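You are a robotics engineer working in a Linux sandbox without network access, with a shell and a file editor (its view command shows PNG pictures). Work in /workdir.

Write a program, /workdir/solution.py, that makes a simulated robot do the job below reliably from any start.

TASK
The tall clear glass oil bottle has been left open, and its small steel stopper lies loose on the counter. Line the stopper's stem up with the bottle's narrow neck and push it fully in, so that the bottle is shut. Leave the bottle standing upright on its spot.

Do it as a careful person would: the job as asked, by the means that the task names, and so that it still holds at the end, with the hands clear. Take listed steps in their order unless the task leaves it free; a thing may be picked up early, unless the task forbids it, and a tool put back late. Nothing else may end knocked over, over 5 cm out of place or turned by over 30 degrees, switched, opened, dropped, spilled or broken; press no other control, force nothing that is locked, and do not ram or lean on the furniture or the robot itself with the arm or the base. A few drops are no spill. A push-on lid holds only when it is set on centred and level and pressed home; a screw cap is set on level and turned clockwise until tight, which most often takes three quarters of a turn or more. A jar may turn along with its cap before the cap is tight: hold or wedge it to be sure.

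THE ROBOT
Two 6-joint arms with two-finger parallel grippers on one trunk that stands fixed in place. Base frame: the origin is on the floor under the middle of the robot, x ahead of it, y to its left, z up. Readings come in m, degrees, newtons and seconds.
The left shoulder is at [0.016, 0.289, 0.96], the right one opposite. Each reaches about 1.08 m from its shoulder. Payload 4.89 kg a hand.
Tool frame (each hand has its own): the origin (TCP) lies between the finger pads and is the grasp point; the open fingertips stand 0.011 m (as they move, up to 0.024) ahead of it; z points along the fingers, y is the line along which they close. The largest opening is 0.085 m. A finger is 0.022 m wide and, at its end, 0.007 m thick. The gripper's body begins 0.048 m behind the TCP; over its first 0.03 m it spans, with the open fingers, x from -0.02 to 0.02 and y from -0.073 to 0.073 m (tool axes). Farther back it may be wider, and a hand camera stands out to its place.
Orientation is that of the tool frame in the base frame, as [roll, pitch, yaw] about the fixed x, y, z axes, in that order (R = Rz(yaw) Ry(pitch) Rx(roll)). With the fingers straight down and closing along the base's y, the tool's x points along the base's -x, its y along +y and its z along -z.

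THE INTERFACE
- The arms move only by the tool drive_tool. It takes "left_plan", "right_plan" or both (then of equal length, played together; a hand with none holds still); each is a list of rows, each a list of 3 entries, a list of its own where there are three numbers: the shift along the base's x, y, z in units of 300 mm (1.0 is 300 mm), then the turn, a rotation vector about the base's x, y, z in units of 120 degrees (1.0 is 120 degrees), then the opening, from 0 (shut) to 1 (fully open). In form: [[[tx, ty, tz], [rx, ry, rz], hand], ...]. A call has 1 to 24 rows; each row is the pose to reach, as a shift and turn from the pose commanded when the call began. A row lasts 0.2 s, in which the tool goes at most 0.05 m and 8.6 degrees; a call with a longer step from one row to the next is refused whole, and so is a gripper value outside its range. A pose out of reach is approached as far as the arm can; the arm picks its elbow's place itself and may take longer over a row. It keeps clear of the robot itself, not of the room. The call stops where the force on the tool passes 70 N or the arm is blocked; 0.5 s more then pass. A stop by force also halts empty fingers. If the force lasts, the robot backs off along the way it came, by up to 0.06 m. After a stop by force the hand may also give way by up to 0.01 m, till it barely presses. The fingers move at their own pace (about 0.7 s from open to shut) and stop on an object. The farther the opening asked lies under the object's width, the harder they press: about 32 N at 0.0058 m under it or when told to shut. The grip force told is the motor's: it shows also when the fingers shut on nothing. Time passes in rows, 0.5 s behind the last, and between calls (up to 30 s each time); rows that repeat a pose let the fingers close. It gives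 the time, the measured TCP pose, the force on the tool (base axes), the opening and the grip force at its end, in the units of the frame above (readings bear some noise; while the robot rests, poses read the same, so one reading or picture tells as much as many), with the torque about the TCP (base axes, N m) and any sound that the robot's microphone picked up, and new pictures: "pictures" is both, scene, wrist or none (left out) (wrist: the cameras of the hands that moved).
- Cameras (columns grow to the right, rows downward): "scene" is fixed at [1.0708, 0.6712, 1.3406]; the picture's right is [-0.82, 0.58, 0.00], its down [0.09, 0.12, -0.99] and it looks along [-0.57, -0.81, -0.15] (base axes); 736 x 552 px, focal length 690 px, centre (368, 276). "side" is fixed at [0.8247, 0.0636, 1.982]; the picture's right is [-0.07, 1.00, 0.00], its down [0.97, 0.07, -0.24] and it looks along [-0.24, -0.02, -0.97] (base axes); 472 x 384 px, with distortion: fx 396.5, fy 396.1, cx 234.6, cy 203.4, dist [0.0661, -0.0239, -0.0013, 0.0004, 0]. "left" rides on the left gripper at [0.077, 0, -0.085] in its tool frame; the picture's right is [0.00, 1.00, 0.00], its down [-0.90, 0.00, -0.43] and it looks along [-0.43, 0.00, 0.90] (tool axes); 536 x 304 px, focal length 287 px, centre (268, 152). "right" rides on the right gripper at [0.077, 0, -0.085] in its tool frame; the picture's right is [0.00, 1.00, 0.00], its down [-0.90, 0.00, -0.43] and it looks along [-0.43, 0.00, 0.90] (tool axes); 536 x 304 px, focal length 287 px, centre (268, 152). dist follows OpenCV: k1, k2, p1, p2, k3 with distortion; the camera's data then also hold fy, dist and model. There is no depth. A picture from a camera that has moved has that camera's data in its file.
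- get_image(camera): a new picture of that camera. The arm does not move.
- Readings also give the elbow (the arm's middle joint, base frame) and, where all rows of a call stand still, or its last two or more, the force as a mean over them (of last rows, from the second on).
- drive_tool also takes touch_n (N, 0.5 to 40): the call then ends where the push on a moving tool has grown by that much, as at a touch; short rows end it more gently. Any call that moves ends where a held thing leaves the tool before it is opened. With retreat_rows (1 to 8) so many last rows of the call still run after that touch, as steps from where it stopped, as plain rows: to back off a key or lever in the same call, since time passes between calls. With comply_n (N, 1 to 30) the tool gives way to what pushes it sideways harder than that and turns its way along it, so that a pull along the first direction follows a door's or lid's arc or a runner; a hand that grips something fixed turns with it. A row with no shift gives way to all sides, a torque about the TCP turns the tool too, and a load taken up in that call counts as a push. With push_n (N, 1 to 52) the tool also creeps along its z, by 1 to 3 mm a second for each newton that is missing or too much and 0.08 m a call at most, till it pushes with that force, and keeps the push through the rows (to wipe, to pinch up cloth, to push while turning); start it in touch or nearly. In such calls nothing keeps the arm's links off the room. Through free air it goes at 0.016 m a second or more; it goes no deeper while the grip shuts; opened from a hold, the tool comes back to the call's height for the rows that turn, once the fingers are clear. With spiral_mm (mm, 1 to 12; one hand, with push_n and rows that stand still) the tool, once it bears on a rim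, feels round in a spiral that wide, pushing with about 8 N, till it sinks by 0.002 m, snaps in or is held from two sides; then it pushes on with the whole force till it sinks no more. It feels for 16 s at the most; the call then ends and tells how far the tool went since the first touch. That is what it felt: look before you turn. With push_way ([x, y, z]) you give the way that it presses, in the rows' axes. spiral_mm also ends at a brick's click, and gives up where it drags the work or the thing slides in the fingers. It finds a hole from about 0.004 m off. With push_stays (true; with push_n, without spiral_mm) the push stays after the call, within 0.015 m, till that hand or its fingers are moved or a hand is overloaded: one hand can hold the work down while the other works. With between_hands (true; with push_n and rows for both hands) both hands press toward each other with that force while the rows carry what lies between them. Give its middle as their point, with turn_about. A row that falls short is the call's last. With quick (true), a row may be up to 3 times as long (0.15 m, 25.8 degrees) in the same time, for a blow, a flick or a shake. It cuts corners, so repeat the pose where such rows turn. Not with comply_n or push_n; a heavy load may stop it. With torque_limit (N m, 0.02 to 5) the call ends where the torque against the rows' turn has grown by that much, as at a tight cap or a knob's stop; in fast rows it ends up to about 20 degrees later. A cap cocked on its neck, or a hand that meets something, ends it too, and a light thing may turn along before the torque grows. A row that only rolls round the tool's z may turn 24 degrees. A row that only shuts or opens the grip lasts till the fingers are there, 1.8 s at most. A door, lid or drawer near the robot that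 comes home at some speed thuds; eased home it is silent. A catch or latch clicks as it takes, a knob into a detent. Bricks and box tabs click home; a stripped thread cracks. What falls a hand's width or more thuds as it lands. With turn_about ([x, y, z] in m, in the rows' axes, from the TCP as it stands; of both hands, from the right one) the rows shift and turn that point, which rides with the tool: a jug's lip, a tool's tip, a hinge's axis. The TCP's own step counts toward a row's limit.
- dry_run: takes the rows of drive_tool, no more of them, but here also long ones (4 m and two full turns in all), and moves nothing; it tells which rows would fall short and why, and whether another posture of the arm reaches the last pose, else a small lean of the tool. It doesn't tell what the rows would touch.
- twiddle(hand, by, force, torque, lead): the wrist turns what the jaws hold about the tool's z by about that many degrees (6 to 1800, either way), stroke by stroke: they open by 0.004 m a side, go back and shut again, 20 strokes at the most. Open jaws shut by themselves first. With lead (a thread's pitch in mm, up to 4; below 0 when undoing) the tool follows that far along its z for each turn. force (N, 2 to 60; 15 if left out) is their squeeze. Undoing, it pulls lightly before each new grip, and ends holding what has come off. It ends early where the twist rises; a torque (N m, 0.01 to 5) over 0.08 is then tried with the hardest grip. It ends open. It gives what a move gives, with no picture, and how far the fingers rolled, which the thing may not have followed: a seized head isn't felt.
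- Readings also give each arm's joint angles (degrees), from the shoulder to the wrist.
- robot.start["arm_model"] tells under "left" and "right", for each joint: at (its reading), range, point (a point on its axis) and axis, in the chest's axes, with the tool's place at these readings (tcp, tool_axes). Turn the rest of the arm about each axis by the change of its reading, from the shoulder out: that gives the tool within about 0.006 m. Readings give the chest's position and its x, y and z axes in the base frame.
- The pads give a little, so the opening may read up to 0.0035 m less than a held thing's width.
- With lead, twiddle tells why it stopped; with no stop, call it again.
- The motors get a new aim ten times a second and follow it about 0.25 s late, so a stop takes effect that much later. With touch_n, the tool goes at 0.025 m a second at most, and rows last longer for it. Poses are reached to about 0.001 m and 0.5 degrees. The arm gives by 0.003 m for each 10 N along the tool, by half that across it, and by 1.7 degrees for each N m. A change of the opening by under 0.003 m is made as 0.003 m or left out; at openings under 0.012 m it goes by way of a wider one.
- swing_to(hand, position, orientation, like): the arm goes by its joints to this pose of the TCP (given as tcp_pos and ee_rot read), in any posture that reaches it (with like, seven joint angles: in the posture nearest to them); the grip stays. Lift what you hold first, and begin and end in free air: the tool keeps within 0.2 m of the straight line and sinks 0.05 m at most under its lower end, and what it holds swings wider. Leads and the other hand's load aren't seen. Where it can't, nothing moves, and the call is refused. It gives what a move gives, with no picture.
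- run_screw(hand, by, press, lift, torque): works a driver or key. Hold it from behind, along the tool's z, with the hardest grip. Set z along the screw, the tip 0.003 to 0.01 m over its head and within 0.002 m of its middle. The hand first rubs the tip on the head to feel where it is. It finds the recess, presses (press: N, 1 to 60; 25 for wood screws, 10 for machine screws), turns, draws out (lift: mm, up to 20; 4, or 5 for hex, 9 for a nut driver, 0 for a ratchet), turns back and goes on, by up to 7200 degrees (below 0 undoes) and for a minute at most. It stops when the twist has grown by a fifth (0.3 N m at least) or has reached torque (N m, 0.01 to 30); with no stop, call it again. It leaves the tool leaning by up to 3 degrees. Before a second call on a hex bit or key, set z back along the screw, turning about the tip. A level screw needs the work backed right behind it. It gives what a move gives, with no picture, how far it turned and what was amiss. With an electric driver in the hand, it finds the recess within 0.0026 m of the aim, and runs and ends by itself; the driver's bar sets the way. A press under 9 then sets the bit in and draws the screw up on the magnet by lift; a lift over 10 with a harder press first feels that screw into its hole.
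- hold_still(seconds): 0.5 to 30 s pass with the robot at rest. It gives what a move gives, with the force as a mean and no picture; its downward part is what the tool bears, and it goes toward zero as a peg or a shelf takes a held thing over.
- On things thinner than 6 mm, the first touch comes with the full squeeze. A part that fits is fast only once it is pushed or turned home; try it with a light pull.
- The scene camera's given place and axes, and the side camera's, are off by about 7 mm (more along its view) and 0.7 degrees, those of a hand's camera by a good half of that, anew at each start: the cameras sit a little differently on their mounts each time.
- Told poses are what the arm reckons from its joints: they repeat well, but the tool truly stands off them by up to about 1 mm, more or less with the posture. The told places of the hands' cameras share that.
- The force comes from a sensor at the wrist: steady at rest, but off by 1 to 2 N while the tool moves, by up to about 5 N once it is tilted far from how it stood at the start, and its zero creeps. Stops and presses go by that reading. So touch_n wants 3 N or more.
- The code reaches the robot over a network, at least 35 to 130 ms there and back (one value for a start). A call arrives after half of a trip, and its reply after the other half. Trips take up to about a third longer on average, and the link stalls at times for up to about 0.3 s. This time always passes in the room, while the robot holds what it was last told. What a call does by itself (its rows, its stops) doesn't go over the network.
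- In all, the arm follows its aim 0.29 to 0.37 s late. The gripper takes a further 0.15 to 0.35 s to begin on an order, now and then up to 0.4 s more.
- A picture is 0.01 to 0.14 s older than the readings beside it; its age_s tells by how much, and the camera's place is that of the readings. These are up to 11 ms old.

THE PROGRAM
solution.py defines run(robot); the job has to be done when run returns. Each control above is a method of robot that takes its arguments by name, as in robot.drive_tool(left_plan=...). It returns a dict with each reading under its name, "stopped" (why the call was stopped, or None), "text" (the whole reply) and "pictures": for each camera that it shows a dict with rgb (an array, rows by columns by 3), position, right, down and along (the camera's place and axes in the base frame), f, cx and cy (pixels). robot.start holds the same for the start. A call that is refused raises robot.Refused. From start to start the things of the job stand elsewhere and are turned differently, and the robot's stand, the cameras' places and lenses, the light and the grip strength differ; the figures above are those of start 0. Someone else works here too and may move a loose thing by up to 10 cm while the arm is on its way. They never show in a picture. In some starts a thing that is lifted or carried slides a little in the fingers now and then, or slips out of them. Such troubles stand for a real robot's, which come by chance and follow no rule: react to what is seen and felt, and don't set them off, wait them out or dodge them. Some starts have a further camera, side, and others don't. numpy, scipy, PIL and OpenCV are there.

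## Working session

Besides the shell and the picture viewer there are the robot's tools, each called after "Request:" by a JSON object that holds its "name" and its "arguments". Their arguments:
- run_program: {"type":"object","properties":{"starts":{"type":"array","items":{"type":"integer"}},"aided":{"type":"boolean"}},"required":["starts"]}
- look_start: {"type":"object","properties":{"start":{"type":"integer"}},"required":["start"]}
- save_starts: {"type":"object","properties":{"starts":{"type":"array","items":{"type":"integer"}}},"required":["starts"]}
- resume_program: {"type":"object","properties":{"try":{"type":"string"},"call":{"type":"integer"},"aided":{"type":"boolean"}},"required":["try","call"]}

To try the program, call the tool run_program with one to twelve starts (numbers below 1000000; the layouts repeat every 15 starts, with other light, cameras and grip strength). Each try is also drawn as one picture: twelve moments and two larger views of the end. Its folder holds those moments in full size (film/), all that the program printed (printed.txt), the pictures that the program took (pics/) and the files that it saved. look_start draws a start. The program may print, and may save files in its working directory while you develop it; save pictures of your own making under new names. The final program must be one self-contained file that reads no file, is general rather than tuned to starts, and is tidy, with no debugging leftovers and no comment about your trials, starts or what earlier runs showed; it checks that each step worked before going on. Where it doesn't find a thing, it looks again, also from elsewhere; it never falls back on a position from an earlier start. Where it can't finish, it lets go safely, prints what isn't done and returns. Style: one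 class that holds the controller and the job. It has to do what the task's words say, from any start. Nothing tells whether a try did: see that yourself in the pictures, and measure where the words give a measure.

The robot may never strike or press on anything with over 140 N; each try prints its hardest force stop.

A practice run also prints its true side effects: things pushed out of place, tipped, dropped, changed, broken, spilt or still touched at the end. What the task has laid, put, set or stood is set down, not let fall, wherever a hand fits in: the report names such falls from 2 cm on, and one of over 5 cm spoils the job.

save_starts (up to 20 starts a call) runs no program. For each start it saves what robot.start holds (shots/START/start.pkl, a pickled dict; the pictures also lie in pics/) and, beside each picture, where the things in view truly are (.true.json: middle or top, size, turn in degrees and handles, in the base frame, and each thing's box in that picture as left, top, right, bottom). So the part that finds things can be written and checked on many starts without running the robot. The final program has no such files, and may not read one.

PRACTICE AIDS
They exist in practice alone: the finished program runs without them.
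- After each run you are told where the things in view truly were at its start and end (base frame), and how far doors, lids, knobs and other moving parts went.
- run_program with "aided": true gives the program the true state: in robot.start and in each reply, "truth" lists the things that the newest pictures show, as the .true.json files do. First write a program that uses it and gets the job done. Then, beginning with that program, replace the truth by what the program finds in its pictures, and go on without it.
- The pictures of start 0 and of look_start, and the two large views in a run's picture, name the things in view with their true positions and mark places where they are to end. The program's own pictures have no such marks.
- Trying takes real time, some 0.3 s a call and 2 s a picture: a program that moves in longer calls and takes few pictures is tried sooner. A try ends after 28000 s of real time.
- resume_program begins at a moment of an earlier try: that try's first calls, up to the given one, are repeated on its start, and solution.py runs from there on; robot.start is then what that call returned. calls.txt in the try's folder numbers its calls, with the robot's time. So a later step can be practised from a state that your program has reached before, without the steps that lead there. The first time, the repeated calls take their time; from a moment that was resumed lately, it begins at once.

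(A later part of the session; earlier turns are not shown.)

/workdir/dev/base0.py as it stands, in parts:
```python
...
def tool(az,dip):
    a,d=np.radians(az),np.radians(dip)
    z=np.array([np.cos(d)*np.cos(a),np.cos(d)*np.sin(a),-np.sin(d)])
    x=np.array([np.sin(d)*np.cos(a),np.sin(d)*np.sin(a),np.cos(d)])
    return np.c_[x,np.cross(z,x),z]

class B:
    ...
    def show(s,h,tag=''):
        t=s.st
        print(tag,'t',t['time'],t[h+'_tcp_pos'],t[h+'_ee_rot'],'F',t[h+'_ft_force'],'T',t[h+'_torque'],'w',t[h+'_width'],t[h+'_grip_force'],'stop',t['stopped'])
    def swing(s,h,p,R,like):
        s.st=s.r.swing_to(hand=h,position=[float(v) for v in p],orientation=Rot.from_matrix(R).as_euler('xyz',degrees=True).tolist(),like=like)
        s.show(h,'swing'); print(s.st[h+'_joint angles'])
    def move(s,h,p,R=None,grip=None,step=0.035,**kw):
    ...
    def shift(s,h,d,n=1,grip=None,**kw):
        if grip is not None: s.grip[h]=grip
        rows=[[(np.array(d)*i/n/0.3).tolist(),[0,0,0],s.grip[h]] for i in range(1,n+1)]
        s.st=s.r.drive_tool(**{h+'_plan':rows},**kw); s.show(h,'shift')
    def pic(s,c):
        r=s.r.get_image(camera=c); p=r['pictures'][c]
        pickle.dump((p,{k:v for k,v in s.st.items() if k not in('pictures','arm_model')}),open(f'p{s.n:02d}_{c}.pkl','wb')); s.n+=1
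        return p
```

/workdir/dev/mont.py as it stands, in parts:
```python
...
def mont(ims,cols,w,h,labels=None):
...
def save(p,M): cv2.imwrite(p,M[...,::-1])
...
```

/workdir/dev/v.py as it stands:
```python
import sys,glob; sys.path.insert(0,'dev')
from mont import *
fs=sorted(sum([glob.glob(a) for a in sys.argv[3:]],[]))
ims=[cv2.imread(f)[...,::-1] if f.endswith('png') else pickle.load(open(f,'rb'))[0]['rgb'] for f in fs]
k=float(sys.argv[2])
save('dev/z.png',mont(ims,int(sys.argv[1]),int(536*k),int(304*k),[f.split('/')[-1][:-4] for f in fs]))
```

View /workdir/dev/z.png

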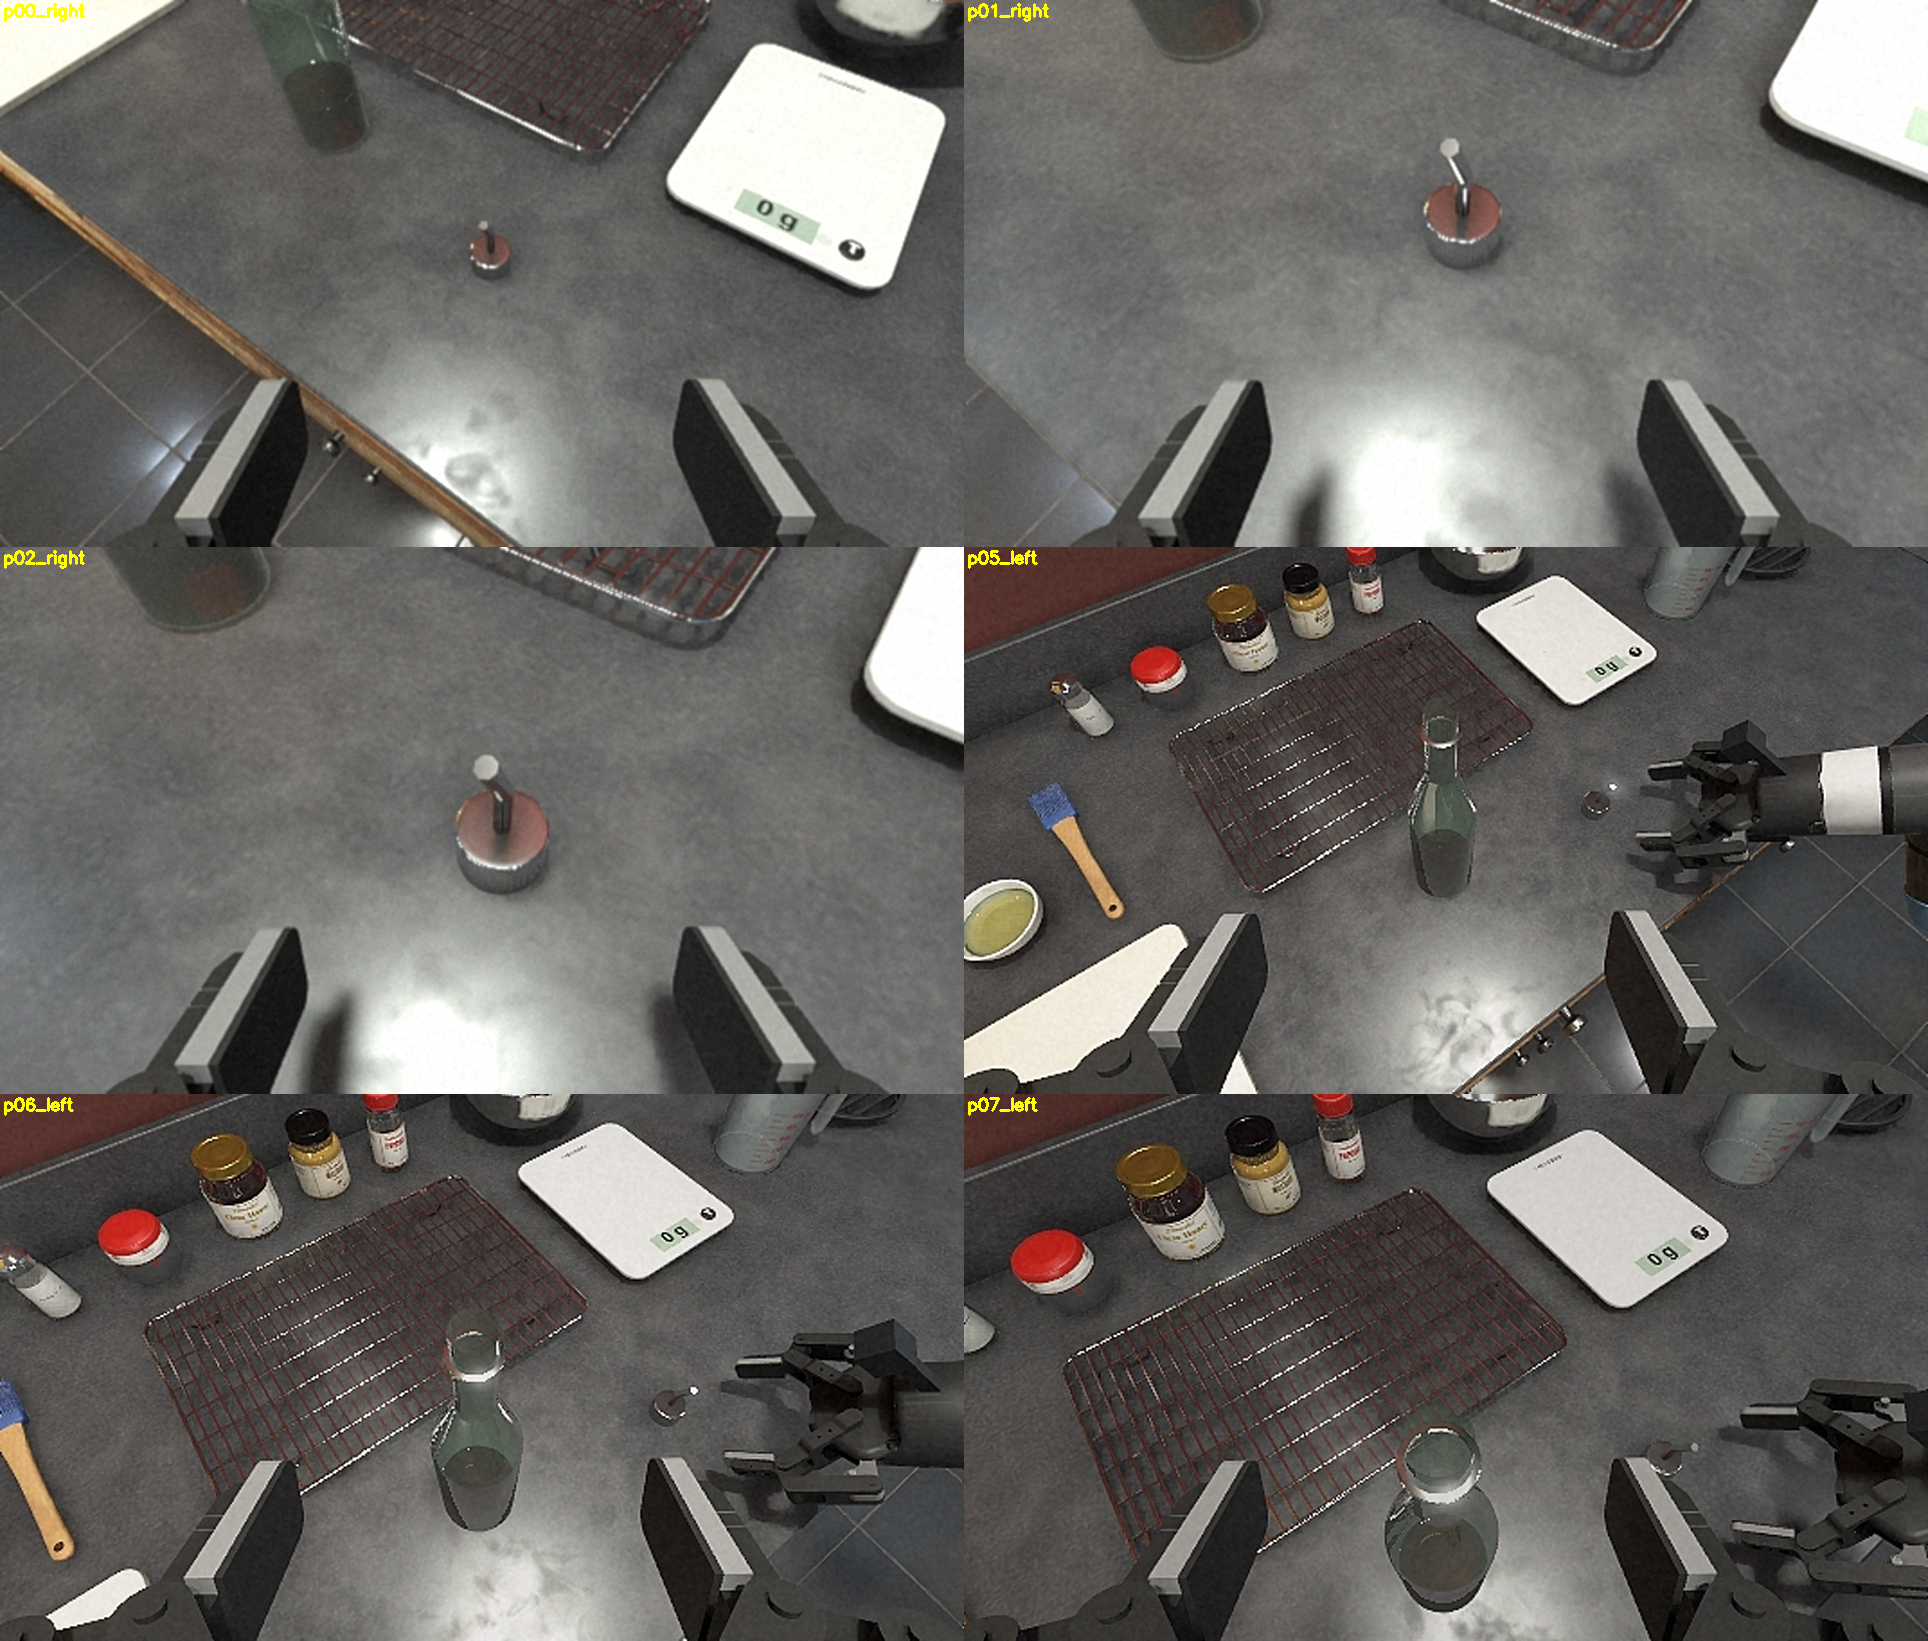

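```bash
cd /workdir; cat > dev/e2.py <<'E'
def run(robot):
    b=B(robot)
    S=np.array([0.85,-0.07,0.9385]); T=np.array([0.887,0.124,1.182])
    R=tool(-45,35); f=np.array([np.cos(np.radians(-45)),np.sin(np.radians(-45)),0])
    G=S-0.008*f
    b.swing('left',G-0.2*R[:,2]+[0,0,0.15],R,[20,30,0,80,170,70,165])
    b.move('left',G-0.07*R[:,2],R,grip=0.7); b.pic('left')
    b.move('left',G+[0,0,0.004],R); b.move('left',G,R); b.pic('left')
    b.shift('left',[0,0,0],n=1,grip=0.0); b.shift('left',[0,0,0],n=3); b.pic('left')
    b.shift('left',[0,0,0.35],n=12); b.pic('left')
    RR=tool(35,-15)
    b.swing('right',[0.62,-0.25,1.15],RR,[5,30,0,100,230,70,185-360])
    b.move('right',np.array([0.85,-0.07,1.20])-0.10*RR[:,2],RR); b.pic('right')
    b.move('right',[0.70,-0.12,1.15],RR)
    b.move('right',np.array([0.887,0.124,1.15])-0.13*RR[:,2],RR); b.pic('right')
    b.move('left',T-0.008*f+[0,0,0.0245+0.06],R)
    b.move('left',T-0.008*f+[0,0,0.0245+0.006],R)
    b.move('left',T-0.008*f+[0,0,0.0245+0.006],R)
    b.pic('right');b.pic('left')
    b.st=robot.hold_still(seconds=0.5); b.show('left')
    for i in range(20):
        b.shift('left',[0,0,-0.002],n=1)
        if i in (5,10): b.pic('right')
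        if b.st['left_ft_force'][2]>35: break
        if 'sound' in b.st['text'] or 'click' in b.st['text']: print(b.st['text'])
    print(b.st['text'])
    b.pic('right');b.pic('left')
    b.shift('left',[0,0,0],n=3,grip=0.8)
    b.shift('left',-0.06*R[:,2],n=3)
    b.pic('right');b.pic('left')
E
cat dev/base0.py dev/e2.py > solution.py
```

```text
(no output)
```

Request:
{"name": "run_program", "arguments": {"starts": [0]}}

```text
start 0: the program ran to its end; ended at 51 s after 49 calls; force stops 0; side effects: none; picture: runs/003_start0/film.png
truly, at the start (base frame, m): glass oil bottle middle [0.887, 0.124, 1.048], turned 52.0 degrees
truly, at the end (base frame, m): glass oil bottle middle [0.884, 0.13, 1.048], turned 54.0 degrees; cooling rack middle [1.105, 0.11, 0.923], turned -90.0 degrees; cutlery drawer middle [0.915, 0.07, 0.743], slid to 0.0 (shut 0.0, open 0.42); kitchen scale tare button middle [0.999, -0.285, 0.933], slid to -0.0 (shut 0.0, open 0.002)
truly, parts that move: cutlery drawer slides from 0 (shut) to 420 (open) mm: 0 at the start, 0 to 0 on the way, 0 at the end; kitchen scale tare button slides from 0 (shut) to 2 (open) mm: -0 at the start, -0 to -0 on the way, -0 at the end
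.07, 0.1] w 0.0 26.0 stop None
shift t 35.2 [0.8816, 0.1304, 1.1988] [179.6, -55.1, -44.6] F [-2.2, 0.9, 3.2] T [0.14, 0.03, 0.12] w 0.0 22.0 stop None
shift t 36.1 [0.8815, 0.1303, 1.1976] [179.7, -55.1, -44.6] F [-2.0, 1.2, 4.1] T [0.12, 0.01, 0.09] w 0.0 26.2 stop None
shift t 37.1 [0.881, 0.1303, 1.1975] [-179.9, -55.0, -45.4] F [-2.1, 0.8, 8.1] T [0.2, 0.03, 0.16] w 0.0 21.9 stop None
shift t 38.0 [0.8807, 0.1303, 1.1976] [-179.8, -55.2, -45.6] F [-2.2, 0.9, 12.2] T [0.21, 0.05, 0.13] w 0.0 22.4 stop None
shift t 38.9 [0.8804, 0.1308, 1.1973] [-179.7, -55.3, -45.7] F [-2.6, 1.7, 15.3] T [0.15, -0.01, 0.14] w 0.0 22.0 stop None
shift t 39.9 [0.8804, 0.1306, 1.1973] [-179.5, -55.5, -45.8] F [-2.4, 2.1, 18.1] T [0.06, -0.04, 0.11] w 0.0 22.3 stop None
shift t 40.9 [0.8797, 0.1308, 1.1972] [-179.4, -55.7, -46.0] F [-1.3, 2.0, 21.1] T [0.01, -0.1, 0.15] w 0.0 22.0 stop None
shift t 41.8 [0.8796, 0.1307, 1.1971] [-179.3, -55.9, -46.0] F [-1.0, 2.1, 24.7] T [-0.01, -0.1, 0.13] w 0.0 21.8 stop None
shift t 42.7 [0.8796, 0.1311, 1.1971] [-179.3, -56.0, -46.1] F [-1.1, 1.3, 27.8] T [-0.09, -0.14, 0.19] w 0.0 21.9 stop None
shift t 43.6 [0.8787, 0.1309, 1.1971] [-179.0, -56.2, -46.3] F [0.1, 1.9, 31.4] T [-0.1, -0.11, 0.1] w 0.0 22.1 stop None
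shift t 44.5 [0.8789, 0.1309, 1.197] [-179.0, -56.4, -46.3] F [-0.1, 2.2, 34.2] T [-0.15, -0.09, 0.13] w 0.0 21.4 stop None
shift t 45.6 [0.8791, 0.131, 1.197] [-178.9, -56.6, -46.4] F [0.1, 1.9, 37.3] T [-0.23, -0.11, 0.12] w 0.0 22.0 stop None
time: 45.6
left_tcp_pos: [0.8791, 0.131, 1.197]
left_ee_rot: [-178.9, -56.6, -46.4]
left_ft_force: [0.1, 1.9, 37.3]
left_torque: [-0.23, -0.11, 0.12]
left_width: 0.0
left_grip_force: 22.0
left_joint angles: [1.0, 32.1, 0.0, 67.4, 146.8, 54.5, 151.2]
left_elbow: [0.2848, 0.409, 1.3201]
right_tcp_pos: [0.7832, 0.0523, 1.1172]
right_ee_rot: [1.1, -74.8, -146.1]
right_ft_force: [-0.1, -2.3, -3.6]
right_torque: [0.08, -0.41, 0.22]
right_width: 0.0852
right_grip_force: 0.1
right_joint angles: [20.2, 33.4, 0.0, 81.5, 40.5, -75.7, 3.7]
right_elbow: [0.2771, -0.3331, 1.3152]
left joints allow a turn about the tool's z of: [320.0, -20.0]
chest position: [-0.0008, -0.0, 0.9599]
chest axes: [[1.0, 0.0, 0.001], [0.0, 1.0, 0.0001], [-0.001, -0.0001, 1.0]]
shift t 49.1 [0.8798, 0.1314, 1.1973] [-178.9, -56.6, -46.4] F [-0.7, 0.6, 2.6] T [0.19, 0.16, 0.03] w 0.068 0.1 stop None
shift t 50.4 [0.8472, 0.1643, 1.2108] [179.6, -54.8, -44.7] F [-1.5, 0.5, 2.2] T [0.18, 0.05, 0.1] w 0.068 0.0 stop None
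```

```bash
cd /workdir; head -20 runs/003_start0/printed.txt; python3 dev/v.py 3 1.2 'runs/003_start0/p0[0-7]*.pkl'
```

```text
swing t 3.6 [0.7288, 0.0514, 1.2034] [-179.6, -54.9, -45.2] F [-1.9, 0.4, 2.2] T [0.17, 0.02, 0.13] w 0.0852 0.0 stop None
[10.0, 15.9, 0.0, 89.3, 154.6, 62.3, 158.0]
move t 5.9 [0.8031, -0.0234, 0.9787] [179.6, -55.0, -44.6] F [-2.1, 1.0, 2.5] T [0.14, 0.04, 0.11] w 0.0592 0.1 stop None
move t 7.3 [0.8449, -0.0647, 0.9423] [179.6, -55.0, -45.1] F [-1.9, 0.7, 1.6] T [0.12, -0.02, 0.11] w 0.0592 0.1 stop None
move t 8.2 [0.8437, -0.064, 0.9391] [-179.5, -54.9, -45.3] F [-1.8, 0.4, 2.5] T [0.19, 0.04, 0.12] w 0.0592 0.0 stop None
shift t 9.8 [0.8438, -0.064, 0.9382] [-179.5, -54.9, -45.3] F [-1.7, 0.6, 2.8] T [0.21, 0.09, 0.1] w 0.0293 31.1 stop None
shift t 11.1 [0.8438, -0.064, 0.9382] [-179.5, -54.9, -45.3] F [-1.5, 0.7, 2.6] T [0.16, 0.07, 0.07] w 0.0293 32.6 stop None
shift t 14.6 [0.8437, -0.0638, 1.2882] [-179.5, -54.9, -45.3] F [-1.9, 0.3, 2.0] T [0.17, 0.0, 0.13] w 0.0 25.9 stop stopped in row 12 (left hand): the held thing left the tool; the commanded pose is now the measured one
swing t 18.1 [0.6201, -0.2502, 1.1495] [-0.6, -75.0, -144.2] F [-0.3, -2.1, -3.4] T [0.06, -0.36, 0.18] w 0.0852 0.2 stop None
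[-15.7, -3.7, 0.0, 125.3, 54.6, -41.5, 17.8]
move t 20.0 [0.7706, -0.1255, 1.1746] [-0.4, -74.8, -144.7] F [-0.8, -2.4, -4.0] T [0.1, -0.42, 0.18] w 0.0852 0.1 stop None
move t 21.5 [0.6999, -0.1199, 1.1497] [0.4, -75.4, -145.6] F [0.1, -2.4, -3.5] T [0.07, -0.41, 0.26] w 0.0852 0.1 stop None
move t 23.4 [0.7838, 0.0524, 1.1165] [0.9, -74.8, -145.9] F [-0.5, -2.5, -3.9] T [0.09, -0.43, 0.23] w 0.0852 0.1 stop None
move t 25.4 [0.8811, 0.1303, 1.267] [-179.5, -55.1, -45.3] F [-1.3, 0.4, 2.5] T [0.2, 0.08, 0.09] w 0.0 26.0 stop None
move t 26.5 [0.8813, 0.1291, 1.2118] [179.6, -55.1, -44.6] F [-1.8, 1.2, 2.7] T [0.16, 0.07, 0.06] w 0.0 26.3 stop None
move t 27.4 [0.8821, 0.1299, 1.2131] [179.6, -55.1, -44.6] F [-1.4, 1.1, 2.6] T [0.15, 0.1, 0.04] w 0.0 25.9 stop None
 t 28.7 [0.882, 0.1299, 1.213] [179.6, -55.1, -44.6] F [-1.5, 0.9, 2.7] T [0.18, 0.1, 0.05] w 0.0 25.8 stop None
shift t 29.6 [0.8818, 0.1299, 1.2108] [179.6, -55.1, -44.5] F [-1.7, 0.5, 2.2] T [0.16, 0.02, 0.11] w 0.0 26.0 stop None
shift t 30.5 [0.8821, 0.1302, 1.2088] [179.6, -55.1, -44.6] F [-1.1, 1.0, 2.5] T [0.16, 0.11, 0.02] w 0.0 26.2 stop None
shift t 31.4 [0.882, 0.1299, 1.2071] [179.6, -55.1, -44.6] F [-1.5, 1.0, 2.3] T [0.13, 0.05, 0.07] w 0.0 26.0 stop None
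```

View /workdir/dev/z.png

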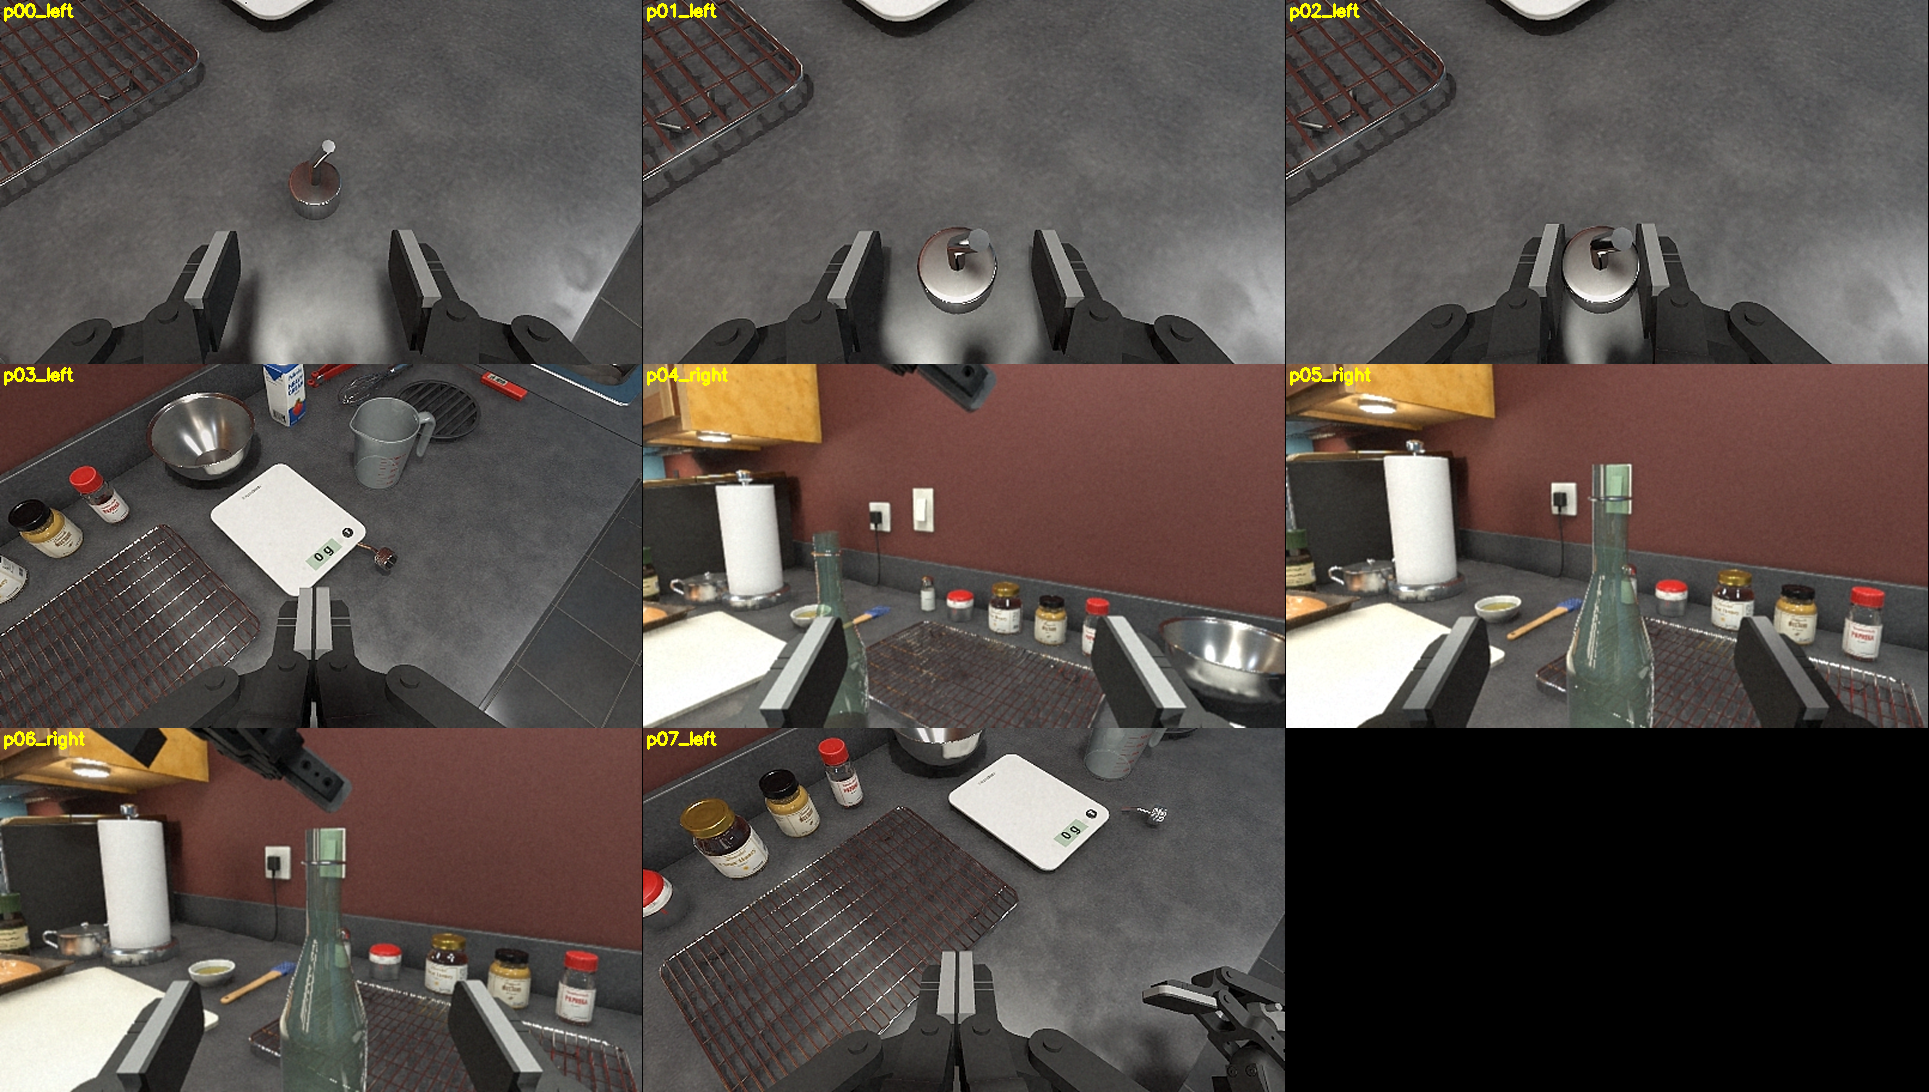

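```bash
cd /workdir; cat > dev/e3.py <<'E'
def run(robot):
    b=B(robot)
    b.show=lambda h,tag='': print(tag,b.st['time'],b.st[h+'_tcp_pos'],b.st[h+'_ft_force'],b.st[h+'_width'],b.st[h+'_grip_force'],b.st['stopped'])
    S=np.array([0.85,-0.07,0.9385]); T=np.array([0.887,0.124,1.182])
    R=tool(-45,35); f=np.array([np.cos(np.radians(-45)),np.sin(np.radians(-45)),0])
    G=S-0.008*f
    b.swing('left',G-0.2*R[:,2]+[0,0,0.15],R,[20,30,0,80,170,70,165])
    b.move('left',G-0.07*R[:,2],R,grip=0.7)
    r=robot.get_image(camera='left'); print(r.get('truth'))
    b.move('left',G+[0,0,0.004],R); b.move('left',G,R)
    b.shift('left',[0,0,0],n=1,grip=0.0); b.pic('left')
    for i in range(5):
        b.shift('left',[0,0,0.07],n=3); b.pic('left')
        if b.st['stopped']: print(b.st['text'][:300]); return
    b.shift('left',[0,0.2,0.0],n=6); b.pic('left')
    b.st=robot.hold_still(seconds=5); b.show('left'); b.pic('left')
E
cat dev/base0.py dev/e3.py > solution.py
```

```text
(no output)
```

Request:
{"name": "run_program", "arguments": {"starts": [0,15,30,45], "aided": true}}

```text
start 0: the program ran to its end; ended at 25 s after 21 calls; force stops 0; side effects: oil bottle/cap is still touched; picture: runs/004_start0/film.png
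truly, at the start (base frame, m): glass oil bottle middle [0.887, 0.124, 1.048], turned 52.0 degrees
truly, at the end (base frame, m): glass oil bottle middle [0.887, 0.124, 1.048], turned 52.0 degrees; oil bottle stopper middle [0.85, 0.129, 1.297], turned -94.0 degrees; cooling rack middle [1.105, 0.11, 0.923], turned -90.0 degrees
truly, parts that move: cutlery drawer slides from 0 (shut) to 420 (open) mm: 0 at the start, 0 to 0 on the way, 0 at the end; kitchen scale tare button slides from 0 (shut) to 2 (open) mm: -0 at the start, -0 to -0 on the way, -0 at the end
swing 3.6 [0.7288, 0.0514, 1.2034] [-1.9, 0.4, 2.2] 0.0852 0.0 None
[10.0, 15.9, 0.0, 89.3, 154.6, 62.3, 158.0]
move 5.9 [0.8031, -0.0234, 0.9787] [-2.1, 1.0, 2.5] 0.0592 0.1 None
[{'name': 'glass oil bottle', 'centre': [0.887, 0.124, 1.048], 'size': [0.062, 0.062, 0.268], 'yaw': 52.0, 'tilt': 0, 'foot_top_z': [0.914, 1.182]}, {'name': 'oil bottle stopper', 'centre': [0.85, -0.07, 0.946], 'size': [0.03, 0.03, 0.063], 'yaw': -90.0, 'tilt': 0, 'foot_top_z': [0.914, 0.977]}, {'name': 'cutlery drawer', 'centre': [0.915, 0.07, 0.743], 'handles': [[0.679, 0.07, 0.762]], 'moves': 'slides', 'axis': [-1.0, 0.0, 0.0], 'now': 0.0, 'shut_open': [0.0, 0.42]}, {'name': 'kitchen scale tare button', 'centre': [0.999, -0.285, 0.933], 'handles': [[0.999, -0.285, 0.935]], 'moves': 'slides', 'axis': [0.0, 0.0, -1.0], 'now': -0.0, 'shut_open': [0.0, 0.002]}, {'name': 'cooling rack', 'centre': [1.105, 0.11, 0.923], 'size': [0.4, 0.26, 0.018], 'yaw': -90.0, 'tilt': 0, 'foot_top_z': [0.914, 0.932]}, {'name': 'kitchen scale', 'centre': [1.085, -0.23, 0.923], 'size': [0.17, 0.22, 0.018], 'yaw': -90.0, 'tilt': 0, 'foot_top_z': [0.914, 0.932]}]
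move 7.3 [0.8448, -0.0647, 0.942] [-1.8, 0.2, 1.5] 0.0592 0.1 None
move 8.2 [0.8437, -0.0641, 0.9392] [-1.4, 0.1, 2.1] 0.0592 0.0 None
shift 10.4 [0.8437, -0.0642, 0.9392] [-1.2, 0.4, 2.4] 0.0293 31.5 None
shift 11.8 [0.8443, -0.064, 1.0093] [-1.4, 0.2, 1.4] 0.0293 32.2 None
shift 13.2 [0.8443, -0.0643, 1.079] [-1.8, 0.4, 1.9] 0.0293 31.5 None
shift 14.6 [0.8446, -0.0643, 1.149] [-1.4, 0.2, 1.6] 0.0293 31.8 None
shift 16.0 [0.8444, -0.064, 1.2188] [-1.4, 0.2, 1.2] 0.0293 32.1 None
shift 17.4 [0.8444, -0.064, 1.2886] [-1.5, 0.7, 1.4] 0.0293 32.1 None
shift 19.4 [0.8439, 0.1355, 1.2886] [-1.9, 0.4, 2.3] 0.0293 31.4 None
 25.1 [0.8439, 0.1356, 1.2888] [-1.9, 0.7, 2.1] 0.0293 31.4 None

start 15: the program ran to its end; ended at 27 s after 21 calls; force stops 0; side effects: oil bottle/cap is still touched; picture: runs/004_start15/film.png
truly, at the start (base frame, m): glass oil bottle middle [0.887, 0.124, 1.048], turned 52.0 degrees
truly, at the end (base frame, m): glass oil bottle middle [0.887, 0.124, 1.048], turned 52.0 degrees; oil bottle stopper middle [0.849, 0.128, 1.295], turned -90.0 degrees; cooling rack middle [1.105, 0.11, 0.923], turned -90.0 degrees
truly, parts that move: cutlery drawer slides from 0 (shut) to 420 (open) mm: 0 at the start, 0 to 0 on the way, 0 at the end; kitchen scale tare button slides from 0 (shut) to 2 (open) mm: -0 at the start, -0 to -0 on the way, -0 at the end
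swing 3.5 [0.7287, 0.0516, 1.2033] [4.3, -1.8, -1.1] 0.0851 0.1 None
[9.9, 15.9, 0.0, 89.2, 154.4, 61.9, 157.8]
move 5.9 [0.8035, -0.0242, 0.9786] [4.7, -1.7, -0.4] 0.0592 0.1 None
[{'name': 'glass oil bottle', 'centre': [0.887, 0.124, 1.048], 'size': [0.062, 0.062, 0.268], 'yaw': 52.0, 'tilt': 0, 'foot_top_z': [0.914, 1.182]}, {'name': 'oil bottle stopper', 'centre': [0.85, -0.07, 0.946], 'size': [0.03, 0.03, 0.063], 'yaw': -90.0, 'tilt': 0, 'foot_top_z': [0.914, 0.977]}, {'name': 'cutlery drawer', 'centre': [0.915, 0.07, 0.743], 'handles': [[0.679, 0.07, 0.762]], 'moves': 'slides', 'axis': [-1.0, 0.0, 0.0], 'now': 0.0, 'shut_open': [0.0, 0.42]}, {'name': 'kitchen scale tare button', 'centre': [0.999, -0.285, 0.933], 'handles': [[0.999, -0.285, 0.935]], 'moves': 'slides', 'axis': [0.0, 0.0, -1.0], 'now': -0.0, 'shut_open': [0.0, 0.002]}, {'name': 'cooling rack', 'centre': [1.105, 0.11, 0.923], 'size': [0.4, 0.26, 0.018], 'yaw': -90.0, 'tilt': 0, 'foot_top_z': [0.914, 0.932]}, {'name': 'kitchen scale', 'centre': [1.085, -0.23, 0.923], 'size': [0.17, 0.22, 0.018], 'yaw': -90.0, 'tilt': 0, 'foot_top_z': [0.914, 0.932]}]
move 8.0 [0.8448, -0.0626, 0.943] [4.4, -1.9, -1.0] 0.0592 0.0 None
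move 9.8 [0.8437, -0.0652, 0.9383] [4.5, -1.9, -0.9] 0.0592 0.0 None
shift 11.9 [0.8438, -0.0652, 0.9384] [4.5, -2.1, -0.9] 0.0292 44.0 None
shift 13.3 [0.8439, -0.0654, 1.0081] [4.4, -1.5, -1.2] 0.0292 43.4 None
shift 14.7 [0.844, -0.0653, 1.0785] [4.7, -2.3, -1.3] 0.0292 43.8 None
shift 16.1 [0.8438, -0.0656, 1.1484] [4.6, -1.5, -1.5] 0.0292 44.0 None
shift 17.6 [0.844, -0.0653, 1.218] [4.7, -1.8, -1.4] 0.0292 44.3 None
shift 19.0 [0.8443, -0.0659, 1.2877] [4.3, -2.0, -1.2] 0.0292 44.1 None
shift 21.0 [0.8437, 0.1345, 1.2879] [4.8, -2.1, -0.8] 0.0292 43.8 None
 26.7 [0.8437, 0.1346, 1.288] [4.9, -1.8, -0.7] 0.0292 44.1 None

start 30: the program ran to its end; ended at 25 s after 21 calls; force stops 0; side effects: oil bottle/cap is still touched; picture: runs/004_start30/film.png
truly, at the start (base frame, m): glass oil bottle middle [0.887, 0.124, 1.048], turned 52.0 degrees
truly, at the end (base frame, m): glass oil bottle middle [0.887, 0.124, 1.048], turned 52.0 degrees; oil bottle stopper middle [0.849, 0.129, 1.295], turned -90.0 degrees; cooling rack middle [1.105, 0.11, 0.923], turned -90.0 degrees
truly, parts that move: cutlery drawer slides from 0 (shut) to 420 (open) mm: 0 at the start, 0 to 0 on the way, 0 at the end; kitchen scale tare button slides from 0 (shut) to 2 (open) mm: -0 at the start, -0 to -0 on the way, -0 at the end
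swing 3.5 [0.7284, 0.0513, 1.2031] [0.0, -1.1, 2.0] 0.0851 0.1 None
[9.9, 15.9, 0.0, 89.2, 154.5, 61.9, 158.1]
move 5.9 [0.8037, -0.0236, 0.9788] [0.3, -0.5, 2.2] 0.0592 0.1 None
[{'name': 'glass oil bottle', 'centre': [0.887, 0.124, 1.048], 'size': [0.062, 0.062, 0.268], 'yaw': 52.0, 'tilt': 0, 'foot_top_z': [0.914, 1.182]}, {'name': 'oil bottle stopper', 'centre': [0.85, -0.07, 0.946], 'size': [0.03, 0.03, 0.063], 'yaw': -90.0, 'tilt': 0, 'foot_top_z': [0.914, 0.977]}, {'name': 'cutlery drawer', 'centre': [0.915, 0.07, 0.743], 'handles': [[0.679, 0.07, 0.762]], 'moves': 'slides', 'axis': [-1.0, 0.0, 0.0], 'now': 0.0, 'shut_open': [0.0, 0.42]}, {'name': 'kitchen scale tare button', 'centre': [0.999, -0.285, 0.933], 'handles': [[0.999, -0.285, 0.935]], 'moves': 'slides', 'axis': [0.0, 0.0, -1.0], 'now': -0.0, 'shut_open': [0.0, 0.002]}, {'name': 'cooling rack', 'centre': [1.105, 0.11, 0.923], 'size': [0.4, 0.26, 0.018], 'yaw': -90.0, 'tilt': 0, 'foot_top_z': [0.914, 0.932]}, {'name': 'kitchen scale', 'centre': [1.085, -0.23, 0.923], 'size': [0.17, 0.22, 0.018], 'yaw': -90.0, 'tilt': 0, 'foot_top_z': [0.914, 0.932]}]
move 7.1 [0.8436, -0.0644, 0.9428] [0.3, -0.6, 1.9] 0.0592 0.0 None
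move 8.0 [0.8454, -0.0647, 0.9385] [-0.2, -0.9, 2.3] 0.0592 0.0 None
shift 10.0 [0.8454, -0.0647, 0.9385] [0.1, -0.6, 1.9] 0.0292 19.2 None
shift 11.4 [0.8447, -0.0645, 1.008] [0.4, -1.5, 1.0] 0.0292 19.6 None
shift 12.7 [0.845, -0.0647, 1.079] [0.1, -1.4, 1.7] 0.0292 19.9 None
shift 14.1 [0.8455, -0.0638, 1.148] [0.8, -0.5, 1.5] 0.0292 20.1 None
shift 15.5 [0.8447, -0.0638, 1.2178] [0.0, -1.3, 2.1] 0.0292 19.7 None
shift 16.9 [0.8452, -0.0641, 1.2877] [-0.2, -1.1, 1.6] 0.0292 19.6 None
shift 18.8 [0.8453, 0.1358, 1.2884] [0.5, -1.6, 1.9] 0.0292 19.4 None
 24.5 [0.8453, 0.136, 1.2885] [-0.1, -1.3, 1.8] 0.0292 19.6 None

start 45: the program ran to its end; ended at 12 s after 9 calls; force stops 0; side effects: none; picture: runs/004_start45/film.png
truly, at the start (base frame, m): glass oil bottle middle [0.887, 0.124, 1.048], turned 52.0 degrees
truly, at the end (base frame, m): glass oil bottle middle [0.887, 0.124, 1.048], turned 52.0 degrees; oil bottle stopper middle [0.806, -0.007, 0.922], turned 83.0 degrees; kitchen scale tare button middle [0.999, -0.285, 0.933], slid to -0.0 (shut 0.0, open 0.002); kitchen scale middle [1.085, -0.23, 0.923], turned -90.0 degrees; cutlery drawer middle [0.915, 0.07, 0.743], slid to 0.0 (shut 0.0, open 0.42); cooling rack middle [1.105, 0.11, 0.923], turned -90.0 degrees; measuring jug middle [1.05, -0.44, 0.976], turned -120.0 degrees
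truly, parts that move: cutlery drawer slides from 0 (shut) to 420 (open) mm: 0 at the start, 0 to 0 on the way, 0 at the end; kitchen scale tare button slides from 0 (shut) to 2 (open) mm: -0 at the start, -0 to -0 on the way, -0 at the end
swing 3.7 [0.7284, 0.0513, 1.2037] [0.2, 1.7, 2.8] 0.0851 0.1 None
[9.9, 15.9, 0.0, 89.3, 154.6, 61.9, 158.0]
move 6.0 [0.804, -0.0234, 0.9782] [1.0, 2.1, 2.7] 0.0593 0.1 None
[{'name': 'glass oil bottle', 'centre': [0.887, 0.124, 1.048], 'size': [0.062, 0.062, 0.268], 'yaw': 52.0, 'tilt': 0, 'foot_top_z': [0.914, 1.182]}, {'name': 'oil bottle stopper', 'centre': [0.85, -0.07, 0.946], 'size': [0.03, 0.03, 0.063], 'yaw': -90.0, 'tilt': 0, 'foot_top_z': [0.914, 0.977]}, {'name': 'cutlery drawer', 'centre': [0.915, 0.07, 0.743], 'handles': [[0.679, 0.07, 0.762]], 'moves': 'slides', 'axis': [-1.0, 0.0, 0.0], 'now': 0.0, 'shut_open': [0.0, 0.42]}, {'name': 'kitchen scale tare button', 'centre': [0.999, -0.285, 0.933], 'handles': [[0.999, -0.285, 0.935]], 'moves': 'slides', 'axis': [0.0, 0.0, -1.0], 'now': -0.0, 'shut_open': [0.0, 0.002]}, {'name': 'cooling rack', 'centre': [1.105, 0.11, 0.923], 'size': [0.4, 0.26, 0.018], 'yaw': -90.0, 'tilt': 0, 'foot_top_z': [0.914, 0.932]}, {'name': 'kitchen scale', 'centre': [1.085, -0.23, 0.923], 'size': [0.17, 0.22, 0.018], 'yaw': -90.0, 'tilt': 0, 'foot_top_z': [0.914, 0.932]}]
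move 7.3 [0.8441, -0.0645, 0.9426] [0.6, 2.6, 2.6] 0.0593 0.1 None
move 8.2 [0.8442, -0.0644, 0.9381] [0.6, 2.1, 2.4] 0.0593 0.1 None
shift 10.4 [0.8443, -0.0643, 0.9384] [1.0, 1.9, 2.7] 0.0293 26.3 None
shift 12.0 [0.8447, -0.0646, 1.0085] [1.0, 2.0, 1.7] 0.0 21.3 stopped in row 3 (left hand): the held thing left the tool; the commanded pose is now the measured one
time: 12.0
left_tcp_pos: [0.8447, -0.0646, 1.0085]
left_ee_rot: [-179.9, -55.0, -45.0]
left_ft_force: [1.0, 2.0, 1.7]
left_torque: [-0.15, 0.22, -0.18]
left_width: 0.0
left_grip_force: 21.3
left_joint angles: [17.6, 46.7, 0.0, 71.0, 169.5, 68.0, 163.5]
left_elbow: [0.3531, 0.32, 1.2509]
right_tcp_po
```

```bash
cd /workdir; cat > dev/e2.py <<'E'
def run(robot):
    b=B(robot)
    b.show=lambda h,tag='': print(tag,b.st['time'],b.st[h+'_tcp_pos'],b.st[h+'_ee_rot'],b.st[h+'_ft_force'],b.st[h+'_width'],b.st['stopped'] or '', [l for l in b.st['text'].split('\n') if 'sound' in l or 'hear' in l or 'click' in l])
    T=np.array([0.887,0.124,1.182])
    R=tool(-45,35); f=np.array([np.cos(np.radians(-45)),np.sin(np.radians(-45)),0])
    b.grip['left']=0.0
    RR=tool(35,-25)
    b.swing('right',[0.62,-0.25,1.15],RR,[-15,0,0,120,50,-40,15])
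    b.move('right',np.array([0.85,0.129,1.20])-0.10*RR[:,2],RR); b.pic('right')
    RR=tool(35,-15)
    b.move('right',np.array([0.887,0.124,1.14])-0.08*RR[:,2],RR); b.pic('right')
    b.move('left',T-0.008*f+[0,0,0.0245+0.06],R)
    b.move('left',T-0.008*f+[0,0,0.0245+0.006],R)
    b.move('left',T-0.008*f+[0,0,0.0245+0.006],R)
    b.pic('right');b.pic('left')
    b.st=robot.hold_still(seconds=0.5); b.show('left'); f0=b.st['left_ft_force'][2]
    for i in range(22):
        b.shift('left',[0,0,-0.002],n=1)
        if i in (5,10): b.pic('right')
        if b.st['left_ft_force'][2]-f0>35: break
    b.pic('right');b.pic('left')
    b.shift('left',[0,0,0],n=3,grip=0.8)
    b.shift('left',-0.06*R[:,2],n=3)
    b.pic('right');b.pic('left')
E
cat dev/base0.py dev/e2.py > solution.py
```

```text
(no output)
```

Request:
{"name": "resume_program", "arguments": {"try": "runs/004_start15", "call": 19}}

```text
start 15: the program ran to its end; ended at 58 s after 41 calls; force stops 0; side effects: none; picture: runs/005_start15/film.png
truly, at the start (base frame, m): glass oil bottle middle [0.887, 0.124, 1.048], turned 52.0 degrees
truly, at the end (base frame, m): glass oil bottle middle [0.887, 0.123, 1.048], turned 51.0 degrees; oil bottle stopper middle [0.887, 0.123, 1.197], turned -92.0 degrees; cooling rack middle [1.105, 0.11, 0.923], turned -90.0 degrees; kitchen scale tare button middle [0.999, -0.285, 0.933], slid to -0.0 (shut 0.0, open 0.002); kitchen scale middle [1.085, -0.23, 0.923], turned -90.0 degrees
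truly, parts that move: cutlery drawer slides from 0 (shut) to 420 (open) mm: 0 at the start, 0 to 0 on the way, 0 at the end; kitchen scale tare button slides from 0 (shut) to 2 (open) mm: -0 at the start, -0 to -0 on the way, -0 at the end
0.0795, 1.1197] [0.8, -74.7, -146.2] [0.4, 1.7, 2.7] 0.0851  []
move 30.0 [0.8811, 0.1295, 1.2674] [180.0, -55.3, -45.2] [4.2, -1.6, -0.6] 0.0292  []
move 31.1 [0.8817, 0.1297, 1.2121] [-179.5, -54.8, -45.5] [4.7, -1.5, -0.7] 0.0292  []
move 32.0 [0.8817, 0.1298, 1.2121] [179.3, -55.0, -43.9] [4.7, -2.0, -1.0] 0.0292  []
 33.3 [0.8817, 0.1298, 1.2121] [179.3, -55.0, -44.0] [4.7, -1.5, -0.8] 0.0292  []
shift 34.2 [0.882, 0.1295, 1.21] [179.3, -55.0, -44.0] [4.8, -2.0, -0.7] 0.0292  []
shift 35.1 [0.8818, 0.1298, 1.208] [179.3, -55.0, -44.0] [4.9, -1.8, -0.8] 0.0292  []
shift 36.0 [0.8818, 0.1296, 1.2059] [179.3, -55.0, -44.0] [4.7, -1.7, -0.5] 0.0292  []
shift 37.0 [0.8819, 0.1297, 1.204] [179.3, -55.0, -44.0] [4.4, -1.8, -0.3] 0.0292  []
shift 37.9 [0.8819, 0.1297, 1.2023] [179.3, -55.0, -44.0] [4.5, -1.8, -0.5] 0.0292  []
shift 38.8 [0.8818, 0.1298, 1.1999] [179.3, -55.0, -44.0] [4.9, -1.9, -0.5] 0.0292  []
shift 39.8 [0.8808, 0.1294, 1.1979] [179.3, -55.0, -44.0] [5.0, -1.8, -0.7] 0.0292  []
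shift 40.8 [0.8819, 0.1299, 1.1957] [179.3, -55.0, -44.0] [4.7, -1.8, -0.4] 0.0292  []
shift 41.7 [0.8818, 0.1298, 1.1939] [179.3, -55.0, -44.0] [4.6, -1.5, -0.4] 0.0292  []
shift 42.6 [0.8809, 0.1296, 1.1919] [179.3, -55.0, -44.0] [4.7, -1.8, -0.4] 0.0292  []
shift 43.5 [0.8811, 0.1295, 1.191] [179.4, -55.1, -44.1] [4.9, -1.8, 2.0] 0.0292  []
shift 44.5 [0.8807, 0.1296, 1.191] [179.5, -55.2, -44.2] [5.4, -2.0, 4.7] 0.0292  []
shift 45.4 [0.8809, 0.1298, 1.1908] [179.6, -55.4, -44.3] [5.2, -2.5, 8.5] 0.0292  []
shift 46.3 [0.8802, 0.1303, 1.1902] [179.7, -55.3, -44.3] [5.3, -1.8, 9.4] 0.0292  ['heard: snap']
shift 47.2 [0.8801, 0.1305, 1.1902] [179.8, -55.5, -44.4] [5.3, -1.9, 14.6] 0.0292  []
shift 48.2 [0.8798, 0.1301, 1.1901] [180.0, -55.5, -44.6] [5.9, -1.6, 16.3] 0.0292  []
shift 49.1 [0.8793, 0.1299, 1.1898] [-179.7, -55.8, -44.8] [6.1, -2.0, 21.5] 0.0292  []
shift 50.0 [0.8795, 0.1301, 1.1898] [-179.7, -55.9, -44.9] [6.4, -2.4, 23.8] 0.0292  []
shift 50.9 [0.8793, 0.1303, 1.1898] [-179.5, -56.1, -45.0] [6.4, -2.4, 27.6] 0.0292  []
shift 51.8 [0.8786, 0.1304, 1.1897] [-179.4, -56.2, -45.2] [6.9, -2.6, 30.3] 0.0292  []
shift 52.7 [0.8781, 0.1307, 1.1899] [-179.2, -56.4, -45.3] [6.8, -2.8, 33.4] 0.0292  []
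shift 53.7 [0.8785, 0.1303, 1.1897] [-179.1, -56.6, -45.5] [7.5, -2.9, 36.6] 0.0292  []
shift 56.8 [0.8791, 0.1308, 1.1897] [-179.3, -56.6, -45.3] [5.1, -1.9, -0.7] 0.068  []
shift 58.1 [0.8467, 0.1646, 1.2023] [179.8, -55.2, -44.5] [5.2, -2.3, -1.0] 0.068  []
```

```bash
cd /workdir; python3 dev/v.py 3 1.2 'runs/005_start15/p0[0-9]*.pkl'; python3 - <<'E'
import sys; sys.path.insert(0,'dev')
from mont import *
import glob
fs=sorted(glob.glob('runs/005_start15/p0*_right.pkl'))
ims=[pickle.load(open(f,'rb'))[0]['rgb'][0:150,193:343] for f in fs]
save('dev/z2.png',mont(ims,4,480,480,[f[-13:-10] for f in fs]))
E
```

```text
(no output)
```

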